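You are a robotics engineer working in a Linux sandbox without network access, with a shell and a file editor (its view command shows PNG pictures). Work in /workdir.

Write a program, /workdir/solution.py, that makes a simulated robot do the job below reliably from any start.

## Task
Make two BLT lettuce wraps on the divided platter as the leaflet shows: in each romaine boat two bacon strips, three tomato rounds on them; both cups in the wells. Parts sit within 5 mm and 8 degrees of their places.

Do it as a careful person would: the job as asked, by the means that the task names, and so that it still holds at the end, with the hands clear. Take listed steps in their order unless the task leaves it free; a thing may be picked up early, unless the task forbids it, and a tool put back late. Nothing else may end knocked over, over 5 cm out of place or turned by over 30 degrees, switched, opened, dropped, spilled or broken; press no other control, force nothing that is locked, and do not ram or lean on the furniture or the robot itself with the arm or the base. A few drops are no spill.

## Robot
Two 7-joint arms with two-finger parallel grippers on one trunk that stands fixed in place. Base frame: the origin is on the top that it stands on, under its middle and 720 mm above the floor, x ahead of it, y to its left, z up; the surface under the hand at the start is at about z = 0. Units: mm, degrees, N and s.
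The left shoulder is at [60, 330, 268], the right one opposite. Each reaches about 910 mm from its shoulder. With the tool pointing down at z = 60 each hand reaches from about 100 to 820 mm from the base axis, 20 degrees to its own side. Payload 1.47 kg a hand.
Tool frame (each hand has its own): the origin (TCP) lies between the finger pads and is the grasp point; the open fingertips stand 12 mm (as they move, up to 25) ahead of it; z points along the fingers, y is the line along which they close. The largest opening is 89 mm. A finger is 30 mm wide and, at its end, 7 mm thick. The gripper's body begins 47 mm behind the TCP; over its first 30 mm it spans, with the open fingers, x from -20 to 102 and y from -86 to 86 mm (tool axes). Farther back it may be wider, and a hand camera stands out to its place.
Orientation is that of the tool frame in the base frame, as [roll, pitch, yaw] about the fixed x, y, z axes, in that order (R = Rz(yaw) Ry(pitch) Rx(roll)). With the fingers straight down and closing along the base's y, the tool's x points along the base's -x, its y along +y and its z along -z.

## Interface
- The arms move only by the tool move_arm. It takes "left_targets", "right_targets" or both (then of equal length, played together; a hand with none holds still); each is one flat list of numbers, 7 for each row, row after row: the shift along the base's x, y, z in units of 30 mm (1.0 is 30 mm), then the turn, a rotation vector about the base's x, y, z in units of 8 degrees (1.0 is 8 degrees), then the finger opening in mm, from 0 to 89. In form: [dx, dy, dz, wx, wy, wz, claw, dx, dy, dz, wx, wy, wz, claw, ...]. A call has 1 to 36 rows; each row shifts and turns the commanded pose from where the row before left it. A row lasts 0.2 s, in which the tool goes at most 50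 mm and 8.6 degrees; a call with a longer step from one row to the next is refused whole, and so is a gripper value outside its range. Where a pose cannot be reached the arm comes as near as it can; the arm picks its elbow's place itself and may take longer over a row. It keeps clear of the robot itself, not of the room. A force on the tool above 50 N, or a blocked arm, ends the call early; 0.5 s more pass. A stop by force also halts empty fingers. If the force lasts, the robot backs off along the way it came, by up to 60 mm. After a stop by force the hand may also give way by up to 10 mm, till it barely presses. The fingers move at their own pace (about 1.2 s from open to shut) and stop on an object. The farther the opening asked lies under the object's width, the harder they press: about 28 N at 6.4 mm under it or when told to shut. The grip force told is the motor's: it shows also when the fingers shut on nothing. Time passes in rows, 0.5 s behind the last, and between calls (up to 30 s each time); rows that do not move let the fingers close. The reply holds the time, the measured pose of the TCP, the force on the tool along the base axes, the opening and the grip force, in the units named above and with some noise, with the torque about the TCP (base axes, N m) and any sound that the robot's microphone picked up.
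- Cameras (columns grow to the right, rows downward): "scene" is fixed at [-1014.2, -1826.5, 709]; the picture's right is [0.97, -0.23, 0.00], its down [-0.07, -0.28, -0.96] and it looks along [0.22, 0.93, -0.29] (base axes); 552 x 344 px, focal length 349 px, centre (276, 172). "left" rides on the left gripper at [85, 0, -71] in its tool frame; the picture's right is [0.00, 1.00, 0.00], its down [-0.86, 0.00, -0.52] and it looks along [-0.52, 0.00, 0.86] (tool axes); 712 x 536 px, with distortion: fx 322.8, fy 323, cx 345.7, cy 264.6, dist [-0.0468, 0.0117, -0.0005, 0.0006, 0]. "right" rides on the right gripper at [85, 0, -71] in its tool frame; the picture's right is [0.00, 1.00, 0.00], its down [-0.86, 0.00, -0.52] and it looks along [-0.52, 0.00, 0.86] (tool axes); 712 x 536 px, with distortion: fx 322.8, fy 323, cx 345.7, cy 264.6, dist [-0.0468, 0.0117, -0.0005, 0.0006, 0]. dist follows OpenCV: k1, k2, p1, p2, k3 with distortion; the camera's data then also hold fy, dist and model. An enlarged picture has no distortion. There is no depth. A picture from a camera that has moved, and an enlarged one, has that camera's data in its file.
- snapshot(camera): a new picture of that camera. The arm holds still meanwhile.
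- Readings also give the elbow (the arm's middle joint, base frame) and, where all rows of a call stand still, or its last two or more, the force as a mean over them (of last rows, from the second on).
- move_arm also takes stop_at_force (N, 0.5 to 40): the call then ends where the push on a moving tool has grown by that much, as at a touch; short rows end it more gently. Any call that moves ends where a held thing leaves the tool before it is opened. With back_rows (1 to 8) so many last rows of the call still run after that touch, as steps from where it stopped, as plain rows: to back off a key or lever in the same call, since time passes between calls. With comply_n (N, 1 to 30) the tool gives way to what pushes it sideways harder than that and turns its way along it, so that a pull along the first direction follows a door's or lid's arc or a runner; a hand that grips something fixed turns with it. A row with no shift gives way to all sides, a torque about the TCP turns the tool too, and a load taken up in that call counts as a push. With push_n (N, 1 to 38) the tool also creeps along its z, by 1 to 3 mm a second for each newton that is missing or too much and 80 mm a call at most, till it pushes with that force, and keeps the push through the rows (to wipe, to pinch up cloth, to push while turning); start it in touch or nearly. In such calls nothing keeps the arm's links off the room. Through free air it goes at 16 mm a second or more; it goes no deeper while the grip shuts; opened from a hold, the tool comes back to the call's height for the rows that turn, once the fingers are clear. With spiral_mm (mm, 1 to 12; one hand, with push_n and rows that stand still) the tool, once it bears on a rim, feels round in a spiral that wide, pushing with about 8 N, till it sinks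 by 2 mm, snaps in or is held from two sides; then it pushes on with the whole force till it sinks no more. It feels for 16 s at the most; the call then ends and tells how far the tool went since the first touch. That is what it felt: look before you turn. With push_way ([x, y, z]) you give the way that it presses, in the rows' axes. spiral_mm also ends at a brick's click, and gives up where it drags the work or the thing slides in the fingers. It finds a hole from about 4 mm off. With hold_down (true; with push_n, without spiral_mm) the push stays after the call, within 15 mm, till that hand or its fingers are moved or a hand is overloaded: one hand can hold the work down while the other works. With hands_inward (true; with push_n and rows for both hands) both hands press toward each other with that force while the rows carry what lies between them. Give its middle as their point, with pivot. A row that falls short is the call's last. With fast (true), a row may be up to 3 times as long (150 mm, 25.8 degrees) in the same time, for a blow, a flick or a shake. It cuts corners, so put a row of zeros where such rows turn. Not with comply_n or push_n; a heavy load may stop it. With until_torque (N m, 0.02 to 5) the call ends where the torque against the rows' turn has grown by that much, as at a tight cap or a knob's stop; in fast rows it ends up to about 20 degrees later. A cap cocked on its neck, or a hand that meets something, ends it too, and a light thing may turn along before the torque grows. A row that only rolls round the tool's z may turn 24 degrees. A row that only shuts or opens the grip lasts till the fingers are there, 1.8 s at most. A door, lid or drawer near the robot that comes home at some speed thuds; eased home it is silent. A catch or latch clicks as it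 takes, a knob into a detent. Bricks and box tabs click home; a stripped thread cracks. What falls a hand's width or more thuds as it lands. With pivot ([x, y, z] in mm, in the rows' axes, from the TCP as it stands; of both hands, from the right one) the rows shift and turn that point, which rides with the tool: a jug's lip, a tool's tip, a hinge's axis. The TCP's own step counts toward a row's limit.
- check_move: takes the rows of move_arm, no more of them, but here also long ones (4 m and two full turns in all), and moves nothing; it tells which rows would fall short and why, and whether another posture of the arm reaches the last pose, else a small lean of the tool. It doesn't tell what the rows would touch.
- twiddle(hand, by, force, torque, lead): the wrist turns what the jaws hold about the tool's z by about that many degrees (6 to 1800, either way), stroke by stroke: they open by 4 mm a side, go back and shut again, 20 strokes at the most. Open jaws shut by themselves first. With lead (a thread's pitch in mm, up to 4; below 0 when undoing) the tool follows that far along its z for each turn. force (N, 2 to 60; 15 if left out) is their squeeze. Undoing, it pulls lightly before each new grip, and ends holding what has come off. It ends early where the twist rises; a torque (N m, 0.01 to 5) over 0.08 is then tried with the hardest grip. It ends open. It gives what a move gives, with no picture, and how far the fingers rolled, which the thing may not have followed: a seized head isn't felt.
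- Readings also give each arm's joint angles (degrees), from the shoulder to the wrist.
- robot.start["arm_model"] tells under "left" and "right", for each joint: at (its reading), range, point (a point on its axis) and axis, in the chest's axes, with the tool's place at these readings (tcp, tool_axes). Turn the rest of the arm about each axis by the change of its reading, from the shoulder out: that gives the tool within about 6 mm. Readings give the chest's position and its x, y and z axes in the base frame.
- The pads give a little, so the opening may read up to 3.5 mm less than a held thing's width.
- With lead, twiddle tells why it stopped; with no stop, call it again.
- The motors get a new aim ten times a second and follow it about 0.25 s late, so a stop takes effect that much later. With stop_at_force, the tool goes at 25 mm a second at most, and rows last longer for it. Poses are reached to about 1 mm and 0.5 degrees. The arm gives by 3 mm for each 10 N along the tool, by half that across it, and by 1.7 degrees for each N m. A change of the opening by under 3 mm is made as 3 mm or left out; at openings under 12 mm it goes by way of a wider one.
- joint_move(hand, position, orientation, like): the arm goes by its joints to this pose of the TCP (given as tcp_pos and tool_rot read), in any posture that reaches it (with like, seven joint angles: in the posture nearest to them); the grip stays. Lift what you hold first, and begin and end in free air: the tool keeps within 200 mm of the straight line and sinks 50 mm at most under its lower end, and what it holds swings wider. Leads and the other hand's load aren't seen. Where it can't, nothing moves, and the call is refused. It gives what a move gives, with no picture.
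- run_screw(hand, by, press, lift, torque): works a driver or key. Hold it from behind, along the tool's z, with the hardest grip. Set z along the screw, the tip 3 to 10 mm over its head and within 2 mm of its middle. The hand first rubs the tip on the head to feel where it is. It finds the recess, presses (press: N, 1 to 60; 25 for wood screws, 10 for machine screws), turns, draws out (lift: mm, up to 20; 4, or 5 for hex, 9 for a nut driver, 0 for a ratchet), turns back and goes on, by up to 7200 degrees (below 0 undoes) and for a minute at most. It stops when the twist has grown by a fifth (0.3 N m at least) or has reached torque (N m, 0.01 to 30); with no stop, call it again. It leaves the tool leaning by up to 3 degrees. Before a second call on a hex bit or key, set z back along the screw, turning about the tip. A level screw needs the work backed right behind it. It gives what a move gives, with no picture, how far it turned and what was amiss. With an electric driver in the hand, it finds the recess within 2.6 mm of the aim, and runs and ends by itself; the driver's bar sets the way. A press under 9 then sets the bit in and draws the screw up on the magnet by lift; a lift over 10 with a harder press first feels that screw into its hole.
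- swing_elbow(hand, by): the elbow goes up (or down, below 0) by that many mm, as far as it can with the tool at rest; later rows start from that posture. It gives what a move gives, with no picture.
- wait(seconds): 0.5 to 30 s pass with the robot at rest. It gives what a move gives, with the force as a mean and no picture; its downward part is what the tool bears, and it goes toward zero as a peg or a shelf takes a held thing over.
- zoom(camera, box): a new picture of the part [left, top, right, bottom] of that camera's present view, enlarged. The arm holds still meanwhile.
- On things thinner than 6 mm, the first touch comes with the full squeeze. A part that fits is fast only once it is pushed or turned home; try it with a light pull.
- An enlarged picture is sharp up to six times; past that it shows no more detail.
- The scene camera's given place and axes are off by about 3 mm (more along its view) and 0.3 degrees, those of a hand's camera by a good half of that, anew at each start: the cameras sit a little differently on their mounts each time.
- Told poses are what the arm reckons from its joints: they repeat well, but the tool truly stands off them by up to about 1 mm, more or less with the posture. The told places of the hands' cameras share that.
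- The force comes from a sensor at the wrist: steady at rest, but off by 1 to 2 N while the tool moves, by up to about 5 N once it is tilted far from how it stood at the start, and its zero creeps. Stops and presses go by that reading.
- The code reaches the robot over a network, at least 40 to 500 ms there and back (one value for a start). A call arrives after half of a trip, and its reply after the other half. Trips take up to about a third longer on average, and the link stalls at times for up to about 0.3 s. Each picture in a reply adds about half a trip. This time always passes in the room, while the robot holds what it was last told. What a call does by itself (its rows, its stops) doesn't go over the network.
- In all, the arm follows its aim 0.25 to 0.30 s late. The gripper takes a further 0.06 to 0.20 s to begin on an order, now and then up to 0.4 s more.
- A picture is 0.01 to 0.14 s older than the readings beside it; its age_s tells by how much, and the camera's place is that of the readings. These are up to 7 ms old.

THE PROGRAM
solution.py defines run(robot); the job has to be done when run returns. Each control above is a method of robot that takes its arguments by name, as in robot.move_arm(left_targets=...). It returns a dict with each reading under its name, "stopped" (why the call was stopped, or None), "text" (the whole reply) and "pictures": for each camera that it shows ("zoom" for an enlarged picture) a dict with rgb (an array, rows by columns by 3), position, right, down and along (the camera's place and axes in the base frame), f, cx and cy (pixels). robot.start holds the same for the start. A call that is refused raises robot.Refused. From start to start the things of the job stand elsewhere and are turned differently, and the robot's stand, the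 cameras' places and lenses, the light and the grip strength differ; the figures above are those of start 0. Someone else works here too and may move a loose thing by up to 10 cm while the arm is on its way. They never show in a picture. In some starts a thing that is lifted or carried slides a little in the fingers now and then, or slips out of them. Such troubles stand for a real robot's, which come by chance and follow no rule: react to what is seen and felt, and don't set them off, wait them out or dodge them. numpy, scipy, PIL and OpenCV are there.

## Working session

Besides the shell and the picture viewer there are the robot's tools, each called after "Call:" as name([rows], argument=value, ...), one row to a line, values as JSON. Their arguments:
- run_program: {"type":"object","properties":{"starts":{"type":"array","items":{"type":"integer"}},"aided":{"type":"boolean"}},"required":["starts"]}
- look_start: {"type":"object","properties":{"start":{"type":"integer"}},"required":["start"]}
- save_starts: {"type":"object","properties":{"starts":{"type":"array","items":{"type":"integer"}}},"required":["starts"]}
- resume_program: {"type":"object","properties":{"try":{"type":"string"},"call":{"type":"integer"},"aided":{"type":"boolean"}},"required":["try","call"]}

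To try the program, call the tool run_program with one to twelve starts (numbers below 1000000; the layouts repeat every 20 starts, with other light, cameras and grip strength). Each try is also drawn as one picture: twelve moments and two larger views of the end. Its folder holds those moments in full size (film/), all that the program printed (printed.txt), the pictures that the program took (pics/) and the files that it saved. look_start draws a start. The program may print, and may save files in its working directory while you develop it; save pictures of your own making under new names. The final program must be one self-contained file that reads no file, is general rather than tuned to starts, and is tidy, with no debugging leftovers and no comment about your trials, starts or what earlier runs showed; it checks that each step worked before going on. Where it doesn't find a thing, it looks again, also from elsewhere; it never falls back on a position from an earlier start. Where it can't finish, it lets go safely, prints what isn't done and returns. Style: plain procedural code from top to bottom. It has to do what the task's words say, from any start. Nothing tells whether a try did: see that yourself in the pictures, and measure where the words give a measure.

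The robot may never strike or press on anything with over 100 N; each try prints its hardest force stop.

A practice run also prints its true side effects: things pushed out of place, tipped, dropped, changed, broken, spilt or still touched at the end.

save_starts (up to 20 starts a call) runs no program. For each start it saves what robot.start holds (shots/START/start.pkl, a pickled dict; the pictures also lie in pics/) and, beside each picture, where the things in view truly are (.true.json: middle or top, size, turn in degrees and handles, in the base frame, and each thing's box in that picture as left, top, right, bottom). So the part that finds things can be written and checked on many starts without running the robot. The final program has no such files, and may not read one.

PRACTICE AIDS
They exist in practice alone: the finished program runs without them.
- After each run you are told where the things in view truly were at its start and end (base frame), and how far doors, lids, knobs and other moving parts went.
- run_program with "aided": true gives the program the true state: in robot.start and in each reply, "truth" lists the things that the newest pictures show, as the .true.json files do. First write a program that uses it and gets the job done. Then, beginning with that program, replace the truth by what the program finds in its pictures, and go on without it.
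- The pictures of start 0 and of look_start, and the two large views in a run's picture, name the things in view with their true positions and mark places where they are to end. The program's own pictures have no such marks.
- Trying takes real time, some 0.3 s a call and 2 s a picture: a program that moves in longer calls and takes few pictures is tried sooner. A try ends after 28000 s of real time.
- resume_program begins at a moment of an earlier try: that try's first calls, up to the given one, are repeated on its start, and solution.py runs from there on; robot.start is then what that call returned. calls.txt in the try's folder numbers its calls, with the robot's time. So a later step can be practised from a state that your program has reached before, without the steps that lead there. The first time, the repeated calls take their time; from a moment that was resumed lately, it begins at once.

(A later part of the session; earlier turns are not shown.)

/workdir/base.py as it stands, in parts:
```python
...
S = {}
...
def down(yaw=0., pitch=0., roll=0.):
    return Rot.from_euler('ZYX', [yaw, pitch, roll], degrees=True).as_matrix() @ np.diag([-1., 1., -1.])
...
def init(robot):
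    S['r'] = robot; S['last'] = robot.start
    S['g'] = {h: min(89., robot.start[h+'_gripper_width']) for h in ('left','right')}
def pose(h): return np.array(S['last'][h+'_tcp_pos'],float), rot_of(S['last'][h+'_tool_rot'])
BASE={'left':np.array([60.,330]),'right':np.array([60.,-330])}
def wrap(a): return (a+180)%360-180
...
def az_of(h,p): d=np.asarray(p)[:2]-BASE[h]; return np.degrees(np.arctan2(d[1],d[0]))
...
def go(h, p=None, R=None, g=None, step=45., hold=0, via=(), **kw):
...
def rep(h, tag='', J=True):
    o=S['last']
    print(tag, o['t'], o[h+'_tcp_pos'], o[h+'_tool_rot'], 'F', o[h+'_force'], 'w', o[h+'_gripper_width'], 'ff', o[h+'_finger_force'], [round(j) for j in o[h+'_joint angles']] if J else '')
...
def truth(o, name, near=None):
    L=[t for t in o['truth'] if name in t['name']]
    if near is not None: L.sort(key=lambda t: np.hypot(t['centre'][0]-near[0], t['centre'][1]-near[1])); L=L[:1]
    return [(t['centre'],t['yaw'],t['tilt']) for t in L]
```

Call:
run_program(starts=[7,27,29], aided=true)

```text
start 7: the program ran to its end; ended at 144 s after 129 calls; force stops 0; side effects: none; picture: runs/009_start7/film.png
truly, at the start (base frame, mm): romaine boat middle [382.0, 459.0, 21.0], turned -90.0 degrees; crisp bacon strip middle [377.0, -195.0, 18.0], turned 0.0 degrees; crisp bacon strip middle [439.0, -195.0, 18.0], turned 0.0 degrees; roma tomato round middle [237.0, -372.0, 12.0], turned 99.0 degrees; roma tomato round middle [319.0, -247.0, 12.0], turned -90.0 degrees; roma tomato round middle [317.0, -301.0, 12.0], turned -90.0 degrees; romaine boat middle [382.0, 337.0, 21.0], turned -90.0 degrees; crisp bacon strip middle [377.0, -335.0, 18.0], turned 0.0 degrees; crisp bacon strip middle [439.0, -335.0, 18.0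], turned 0.0 degrees; roma tomato round middle [317.0, -373.0, 12.0], turned -90.0 degrees; roma tomato round middle [226.0, -174.0, 12.0], turned 162.0 degrees; roma tomato round middle [248.0, -307.0, 12.0], turned -139.0 degrees; pickle cup middle [248.0, 273.0, 25.0], turned -90.0 degrees; lettuce wrap leaflet middle [599.0, -16.0, 133.0], turned -89.0 degrees; divided platter middle [335.0, 50.0, 7.0], turned -90.0 degrees; green prep board middle [350.0, 365.0, 4.0], turned -90.0 degrees
truly, at the end (base frame, mm): romaine boat middle [382.0, 459.0, 21.0], turned -90.0 degrees; crisp bacon strip middle [376.0, -195.0, 18.0], turned 0.0 degrees; crisp bacon strip middle [439.0, -194.0, 18.0], turned 0.0 degrees; roma tomato round middle [237.0, -372.0, 12.0], turned 99.0 degrees; roma tomato round middle [302.0, -163.0, 12.0], turned -85.0 degrees; roma tomato round middle [318.0, -301.0, 12.0], turned -90.0 degrees; romaine boat middle [383.0, 338.0, 21.0], turned -90.0 degrees; crisp bacon strip middle [377.0, -335.0, 18.0], turned 0.0 degrees; crisp bacon strip middle [439.0, -335.0, 18.0], turned 0.0 degrees; roma tomato round middle [318.0, -373.0, 12.0], turned -90.0 degrees; roma tomato round middle [226.0, -174.0, 12.0], turned 162.0 degrees; roma tomato round middle [248.0, -307.0, 12.0], turned -139.0 degrees; special sauce cup middle [248.0, 398.0, 25.0], turned -90.0 degrees; pickle cup middle [249.0, 272.0, 25.0], turned -90.0 degrees; green prep board middle [350.0, 365.0, 4.0], turned -90.0 degrees; bacon rack board middle [345.0, -265.0, 8.0], turned -90.0 degrees
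tom 36 1.3:35.9/0.0 2.1:35.9/0.0 2.9:35.9/0.0 3.7:35.9/0.1 z 33.7 Fz 0.1
  lifted dz -48.1 tilt 0 35.9 0.1 0.0
tom 34 1.2:33.6/4.4 2.0:33.2/4.3 2.9:33.2/4.5 3.7:33.2/4.4 z 33.9 Fz 1.5
  lifted dz -21.7 tilt 0 33.2 4.2 0.1
tom 34 1.5:33.6/4.6 2.3:33.6/4.8 3.1:33.6/4.5 3.9:33.6/3.8 z 32.8 Fz 1.2
  lifted dz -20.7 tilt 0 33.2 4.5 0.0
bac 26.5 1.2:27.2/0.1 2.0:27.2/0.3 2.9:27.2/0.1 3.7:27.2/0.3 z 41.1 Fz 1.6
  lifted dz -41.9 tilt 0 26.8 0.0 0.1
bac 26 1.0:26.8/1.4 1.8:26.8/1.6 2.6:26.8/1.6 3.5:26.8/1.9 z 41.3 Fz 0.5
  lifted dz -23.6 tilt 0 26.8 1.1 0.1
bac 25.5 1.7:26.8/2.6 2.5:26.8/3.6 3.3:26.8/2.7 4.1:26.8/3.3 z 41.1 Fz 0.4
  lifted dz -22.8 tilt 0 26.8 3.1 0.0
STOP touch
rack 31 0 16.2
STOP touch
rack 40 0 16.2
STOP touch
rack 48 0 16.2
STOP touch
rack 35 35 16.3
swing 94.1 [329.8, 299.1, 250.0] [-179.9, -14.9, 0.1] F [0.2, -0.1, -0.1] w 88.7 ff 0.0 [-154, 58, 166, 159, -18, 65, 23]
pickle 97.3 [248.2, 272.8, 46.1] [179.7, 9.9, 0.0] F [0.1, 0.2, 0.2] w 72.0 ff 0.0 [-133, 32, 138, 174, -27, 44, 33]
pickle 55 1.2:55.7/1.4 2.0:55.7/1.2 2.9:55.7/1.1 z 46.1 Fz 0.0
pickle 52 1.3:55.7/19.4 2.1:55.7/19.5 2.9:55.7/19.5 z 46.3 Fz 0.9
  lifted dz -21.6 tilt 0 55.7 19.5 -0.5
swing 109.2 [247.7, 273.0, 120.2] [179.8, 9.9, 0.0] F [-0.2, 0.2, 0.2] w 68.4 ff 0.0 [-160, 42, 173, 169, -2, 63, 17]
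sauce 112.4 [248.2, 397.8, 52.6] [180.0, 10.2, 0.1] F [0.0, 0.3, 0.4] w 72.4 ff 0.1 [-135, 68, 105, 168, -65, 80, 31]
sauce 55 1.2:55.7/0.8 2.0:55.7/0.8 2.8:55.7/0.2 z 52.6 Fz 0.1
sauce 52 1.2:55.7/19.4 2.1:55.7/19.2 2.9:55.7/19.9 z 52.8 Fz 1.0
  lifted dz -27.8 tilt 0 55.7 19.3 -0.7
boat 79 1.2:80.4/2.2 2.0:80.4/2.8 2.8:80.4/2.8 3.6:80.4/2.4 z 29.9 Fz 1.7
  lifted dz -9.2 tilt 0 80.0 2.1 -0.5
boat 78 1.2:79.2/4.2 2.0:79.2/4.0 2.9:79.2/4.2 3.7:79.2/3.1 z 27.4 Fz 1.8
  lifted dz -6.2 tilt 0 79.2 3.7 0.1

start 27: the program ran to its end; ended at 169 s after 129 calls; force stops 1, the hardest at 50 N; side effects: none; picture: runs/009_start27/film.png
truly, at the start (base frame, mm): romaine boat middle [382.0, 459.0, 21.0], turned -90.0 degrees; crisp bacon strip middle [377.0, -195.0, 18.0], turned 0.0 degrees; crisp bacon strip middle [439.0, -195.0, 18.0], turned 0.0 degrees; roma tomato round middle [237.0, -372.0, 12.0], turned 99.0 degrees; roma tomato round middle [319.0, -247.0, 12.0], turned -90.0 degrees; roma tomato round middle [317.0, -301.0, 12.0], turned -90.0 degrees; romaine boat middle [382.0, 337.0, 21.0], turned -90.0 degrees; crisp bacon strip middle [377.0, -335.0, 18.0], turned 0.0 degrees; crisp bacon strip middle [439.0, -335.0, 18.0], turned 0.0 degrees; roma tomato round middle [317.0, -373.0, 12.0], turned -90.0 degrees; roma tomato round middle [226.0, -174.0, 12.0], turned 162.0 degrees; roma tomato round middle [248.0, -307.0, 12.0], turned -139.0 degrees; special sauce cup middle [248.0, 398.0, 25.0], turned -90.0 degrees; pickle cup middle [248.0, 273.0, 25.0], turned -90.0 degrees; lettuce wrap leaflet middle [599.0, -16.0, 133.0], turned -89.0 degrees; divided platter middle [335.0, 50.0, 7.0], turned -90.0 degrees
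truly, at the end (base frame, mm): romaine boat middle [382.0, 459.0, 21.0], turned -90.0 degrees; crisp bacon strip middle [376.0, -195.0, 18.0], turned 0.0 degrees; crisp bacon strip middle [439.0, -195.0, 18.0], turned 0.0 degrees; roma tomato round middle [237.0, -372.0, 12.0], turned 99.0 degrees; roma tomato round middle [319.0, -247.0, 12.0], turned -90.0 degrees; roma tomato round middle [318.0, -300.0, 12.0], turned -90.0 degrees; romaine boat middle [382.0, 337.0, 21.0], turned -90.0 degrees; crisp bacon strip middle [377.0, -336.0, 18.0], turned 0.0 degrees; crisp bacon strip middle [439.0, -335.0, 18.0], turned 0.0 degrees; roma tomato round middle [300.0, -351.0, 11.0], turned -89.0 degrees; roma tomato round middle [226.0, -174.0, 12.0], turned 162.0 degrees; roma tomato round middle [248.0, -307.0, 12.0], turned -139.0 degrees; special sauce cup middle [247.0, 398.0, 25.0], turned -90.0 degrees; pickle cup middle [248.0, 273.0, 25.0], turned -90.0 degrees; green prep board middle [350.0, 365.0, 4.0], turned -90.0 degrees; bacon rack board middle [345.0, -265.0, 8.0], turned -90.0 degrees
tom 36 1.4:36.8/1.3 2.4:36.8/1.2 3.5:36.8/1.5 4.5:36.8/1.8 z 33.5 Fz 0.7
  lifted dz -21.2 tilt 0 36.8 1.8 -0.1
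tom 34 2.1:36.0/5.4 3.1:33.9/1.9 4.1:33.9/2.4 5.1:33.9/2.5 z 33.8 Fz 0.5
  lifted dz -22.7 tilt 0 33.9 1.4 0.0
STOP stopped in row 2 (right hand): the held thing left the tool; the commanded pose is now the measured one
tom 34 1.2:41.6/0.0 2.5:33.9/0.4 3.6:33.9/0.7 4.6:33.9/0.8 z 38.1 Fz 3.2
  lifted dz -47.9 tilt 0 33.6 0.1 0.3
bac 26.5 1.2:26.9/0.6 2.2:26.9/0.6 3.2:26.9/0.9 4.2:26.9/0.2 z 41.1 Fz 0.6
  lifted dz -22.8 tilt 0 26.9 0.9 0.1
bac 26 1.2:26.9/1.8 2.2:26.9/1.5 3.2:26.9/1.8 4.2:26.9/1.4 z 41.5 Fz 0.2
  lifted dz -23.2 tilt 0 26.9 2.0 0.0
bac 25.5 2.0:26.9/2.7 3.0:26.9/3.2 3.9:26.9/3.2 4.9:26.9/3.2 z 41.0 Fz 0.6
  lifted dz -23.5 tilt 0 26.9 3.1 0.3
STOP touch
rack 31 0 16.1
STOP touch
rack 40 0 16.2
STOP touch
rack 48 0 16.0
STOP touch
rack 35 35 16.1
swing 110.8 [329.7, 299.7, 250.2] [-179.9, -15.0, -0.1] F [0.2, 0.0, 0.4] w 88.8 ff 0.0 [7, -57, 1, 160, -1, 62, 8]
pickle 114.2 [248.0, 273.1, 45.7] [179.9, 10.1, 0.0] F [-0.2, -0.3, 0.0] w 72.0 ff 0.1 [12, -26, 4, 175, 6, 41, 10]
pickle 55 1.4:55.7/1.3 2.4:55.7/1.5 3.4:55.7/1.4 z 45.8 Fz -0.2
pickle 52 1.4:55.7/17.4 2.4:55.7/16.9 3.4:55.7/17.7 z 46.0 Fz 0.8
  lifted dz -20.2 tilt 0 55.7 17.6 -0.3
swing 127.9 [248.1, 272.8, 120.2] [179.9, 10.0, 0.0] F [0.1, -0.1, 0.3] w 67.5 ff 0.1 [12, -42, 2, 169, 4, 63, 11]
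sauce 131.0 [248.8, 398.3, 52.4] [179.9, 10.1, 0.0] F [0.0, -0.2, 0.2] w 71.5 ff 0.0 [-6, -27, -15, 173, -14, 44, -7]
sauce 55 1.4:55.7/2.3 2.4:55.7/2.7 3.3:55.7/2.4 z 52.6 Fz 0.2
sauce 52 1.4:55.7/18.1 2.4:55.7/18.1 3.4:55.7/17.9 z 52.7 Fz 1.0
  lifted dz -28.2 tilt 0 55.7 18.2 -0.5
boat 79 1.2:80.3/2.7 2.2:80.3/3.2 3.2:80.3/2.7 4.2:80.3/2.9 z 30.2 Fz 2.5
  lifted dz -9.8 tilt 1 80.0 2.7 0.5
boat 78 1.4:79.5/3.5 2.4:79.5/3.5 3.4:79.5/3.0 4.4:79.5/3.6 z 27.7 Fz 3.2
  lifted dz -6.9 tilt 0 79.5 3.3 -0.1

start 29: the program ran to its end; ended at 178 s after 129 calls; force stops 0; side effects: none; picture: runs/009_start29/film.png
truly, at the start (base frame, mm): romaine boat middle [436.0, 425.0, 20.0], turned -151.0 degrees; crisp bacon strip middle [377.0, -295.0, 18.0], turned 0.0 degrees; crisp bacon strip middle [439.0, -295.0, 18.0], turned 0.0 degrees; roma tomato round middle [317.0, -257.0, 12.0], turned -90.0 degrees; roma tomato round middle [317.0, -329.0, 12.0], turned -90.0 degrees; roma tomato round middle [220.0, -277.0, 12.0], turned -39.0 degrees; romaine boat middle [371.0, 248.0, 21.0], turned -91.0 degrees; crisp bacon strip middle [377.0, -435.0, 18.0], turned 0.0 degrees; crisp bacon strip middle [439.0, -435.0, 18.0], turned 0.0 degrees; roma tomato round middle [317.0, -473.0, 12.0], turned -90.0 degrees; roma tomato round middle [224.0, -361.0, 12.0], turned 78.0 degrees; roma tomato round middle [228.0, -436.0, 12.0], turned 58.0 degrees; pickle cup middle [235.0, 188.0, 25.0], turned -91.0 degrees; green prep board middle [339.0, 277.0, 4.0], turned -91.0 degrees; divided platter middle [335.0, -50.0, 7.0], turned -90.0 degrees; lettuce wrap leaflet middle [604.0, -86.0, 133.0], turned -90.0 degrees
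truly, at the end (base frame, mm): romaine boat middle [436.0, 425.0, 20.0], turned -151.0 degrees; crisp bacon strip middle [376.0, -295.0, 18.0], turned 0.0 degrees; crisp bacon strip middle [439.0, -295.0, 18.0], turned 0.0 degrees; roma tomato round middle [316.0, -257.0, 12.0], turned -90.0 degrees; roma tomato round middle [317.0, -329.0, 12.0], turned -90.0 degrees; roma tomato round middle [220.0, -277.0, 12.0], turned -39.0 degrees; romaine boat middle [372.0, 247.0, 21.0], turned -91.0 degrees; crisp bacon strip middle [378.0, -435.0, 18.0], turned 0.0 degrees; crisp bacon strip middle [439.0, -435.0, 18.0], turned 0.0 degrees; roma tomato round middle [316.0, -473.0, 12.0], turned -90.0 degrees; roma tomato round middle [224.0, -361.0, 12.0], turned 78.0 degrees; roma tomato round middle [228.0, -436.0, 12.0], turned 58.0 degrees; special sauce cup middle [224.0, 262.0, 25.0], turned 93.0 degrees; pickle cup middle [233.0, 187.0, 25.0], turned -89.0 degrees; green prep board middle [339.0, 277.0, 4.0], turned -91.0 degrees; bacon rack board middle [345.0, -365.0, 8.0], turned -90.0 degrees
tom 36 1.5:36.3/1.4 2.5:36.8/1.5 3.6:36.8/1.8 4.7:36.8/0.7 z 33.5 Fz 0.9
  lifted dz -21.4 tilt 0 36.8 2.0 0.1
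tom 34 1.5:34.0/3.4 2.6:34.0/3.5 3.7:34.0/3.6 4.8:34.0/3.8 z 34.2 Fz 2.9
  lifted dz -22.7 tilt 0 34.0 3.6 -0.6
tom 34 1.5:35.2/2.5 3.2:34.5/2.3 4.2:34.5/2.6 5.3:34.5/2.6 z 32.6 Fz 1.0
  lifted dz -20.5 tilt 0 34.5 2.4 0.2
bac 26.5 1.4:26.9/1.8 2.5:26.9/1.5 3.8:26.9/1.3 4.8:26.9/1.7 z 41.3 Fz 0.5
  lifted dz -23.9 tilt 0 26.9 1.6 -0.1
bac 26 1.3:26.9/2.5 2.4:26.9/2.4 3.4:26.9/2.2 4.6:26.9/2.9 z 41.8 Fz 0.3
  lifted dz -23.5 tilt 0 26.9 2.8 -0.1
bac 25.5 1.4:26.9/2.8 2.5:26.9/2.7 3.5:26.9/2.9 4.6:26.9/2.8 z 41.3 Fz 1.3
  lifted dz -23.7 tilt 0 26.9 2.7 -0.2
STOP touch
rack 31 0 16.2
STOP touch
rack 40 0 16.1
STOP touch
rack 48 0 16.3
STOP touch
rack 35 35 16.1
swing 114.8 [329.5, 300.3, 249.8] [179.8, -15.0, 0.1] F [-0.3, 0.0, 0.0] w 88.8 ff 0.0 [1, -57, 6, 160, 4, 62, 3]
pickle 118.6 [236.7, 186.5, 49.2] [-179.5, 10.0, -0.1] F [0.6, -1.8, 5.8] w 72.5 ff 0.8 [14, -21, 26, 169, 23, 41, 18]
pickle 55 3.1:58.9/0.1 4.2:55.7/1.0 5.2:55.7/0.8 z 50.3 Fz 0.5
pickle 52 2.1:55.7/16.3 3.1:55.7/16.5 4.2:55.7/16.7 z 50.5 Fz 3.2
  lifted dz -26.5 tilt 0 55.7 16.9 -0.3
swing 135.6 [234.7, 188.8, 117.1] [-179.7, 9.9, -0.1] F [0.1, -0.2, 0.2] w 67.6 ff 0.1 [23, -36, 12, 166, 14, 59, 24]
sauce 138.5 [225.6, 261.7, 51.5] [179.8, 10.0, -0.2] F [0.2, -0.4, 0.6] w 71.5 ff 0.1 [16, -33, 4, 178, 8, 45, 13]
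sauce 55 1.5:55.7/2.4 2.5:55.7/2.8 3.6:55.7/2.2 z 52.6 Fz 3.3
sauce 52 1.5:55.7/14.8 2.6:55.7/14.6 3.6:55.7/14.6 z 52.8 Fz 4.4
  lifted dz -28.1 tilt 0 55.7 14.6 -0.6
boat 79 1.2:80.5/2.6 2.3:80.5/3.1 3.3:80.5/3.1 4.4:80.5/3.0 z 30.8 Fz 2.9
  lifted dz -9.4 tilt 0 80.0 2.5 0.1
boat 78 1.5:79.6/4.2 2.6:79.6/3.6 3.7:79.6/3.2 4.7:79.6/3.7 z 28.3 Fz 3.2
  lifted dz -7.2 tilt 0 79.1 3.3 -0.2
```

```bash
cd /workdir
cat > ex7.py <<'E'
def home(h):
    s=1 if h=='left' else -1
    go(h,[370,310*s,280])
    R=down(180,12)
    S['last']=S['r'].joint_move(hand=h,position=[370,310*s,260],orientation=[float(x) for x in Rot.from_matrix(R).as_euler('xyz',degrees=True)],like=[0,-35,0,140,0,70,0])
def shot(h,name):
    o=S['r'].snapshot(camera=h); o['tool']=pose(h); o['w']=S['last'][h+'_gripper_width']; o['hand']=h
    pickle.dump(o,open(name+'.pkl','wb')); return o
def two(h,c,yaw,z,name,back=0):
    R=down(yaw); p=np.array([c[0],c[1],z])+R[:,0]*back
    d=p[:2]-BASE[h]; r=np.linalg.norm(d)
    if r<205: p[:2]=BASE[h]+d/r*205
    go(h,p+R[:,1]*70+[0,0,60],R); shot(h,name+'A'); go(h,p,R); shot(h,name+'B')
def run(robot):
    init(robot)
    home('left'); rep('left'); home('right')
    L=shot('left','ovL'); Rr=shot('right','ovR')
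    allt={'truth':robot.start['truth']+L['truth']+Rr['truth']}
    pl=truth(allt,'platter')[0][0]
    h='left'
    for k,b in enumerate(truth(L,'boat')):
        yaw=b[1]+90
        if abs(wrap(yaw-az_of(h,b[0])-180))>140: yaw+=180
        two(h,b[0],yaw,140,'boat%d'%k,30)
    for n in ('pickle','sauce'):
        c=truth(L,n)[0][0]; two(h,c,180+az_of(h,c)/2,120,n)
    for hh in ('left','right'):
        h=hh; s=1 if h=='left' else -1
        if h=='right':
            T=sorted(truth(Rr,'tomato'),key=lambda t:t[0][0])
            for k,t in enumerate([T[0],T[-1]]): two(h,t[0],180+az_of(h,t[0])/2,100,'tom%d'%k)
            b=truth(Rr,'strip')[1]; two(h,b[0],b[1]+90,100,'bac')
            go(h,[pl[0],pl[1]-50,190],down(180,0))
        go(h,[pl[0]+20,pl[1],190],down(180,12)); shot(h,'pl180'+h)
        go(h,[pl[0],pl[1]+s*30,190],down(180-s*90,12)); shot(h,'pl90'+h)
        go(h,[pl[0]-20,pl[1],190],down(0,12)); shot(h,'pl0'+h); rep(h)
        if h=='left': go(h,[370,330,260],down(30,0))
E
cat base.py ex7.py > solution.py
```

```text
(no output)
```

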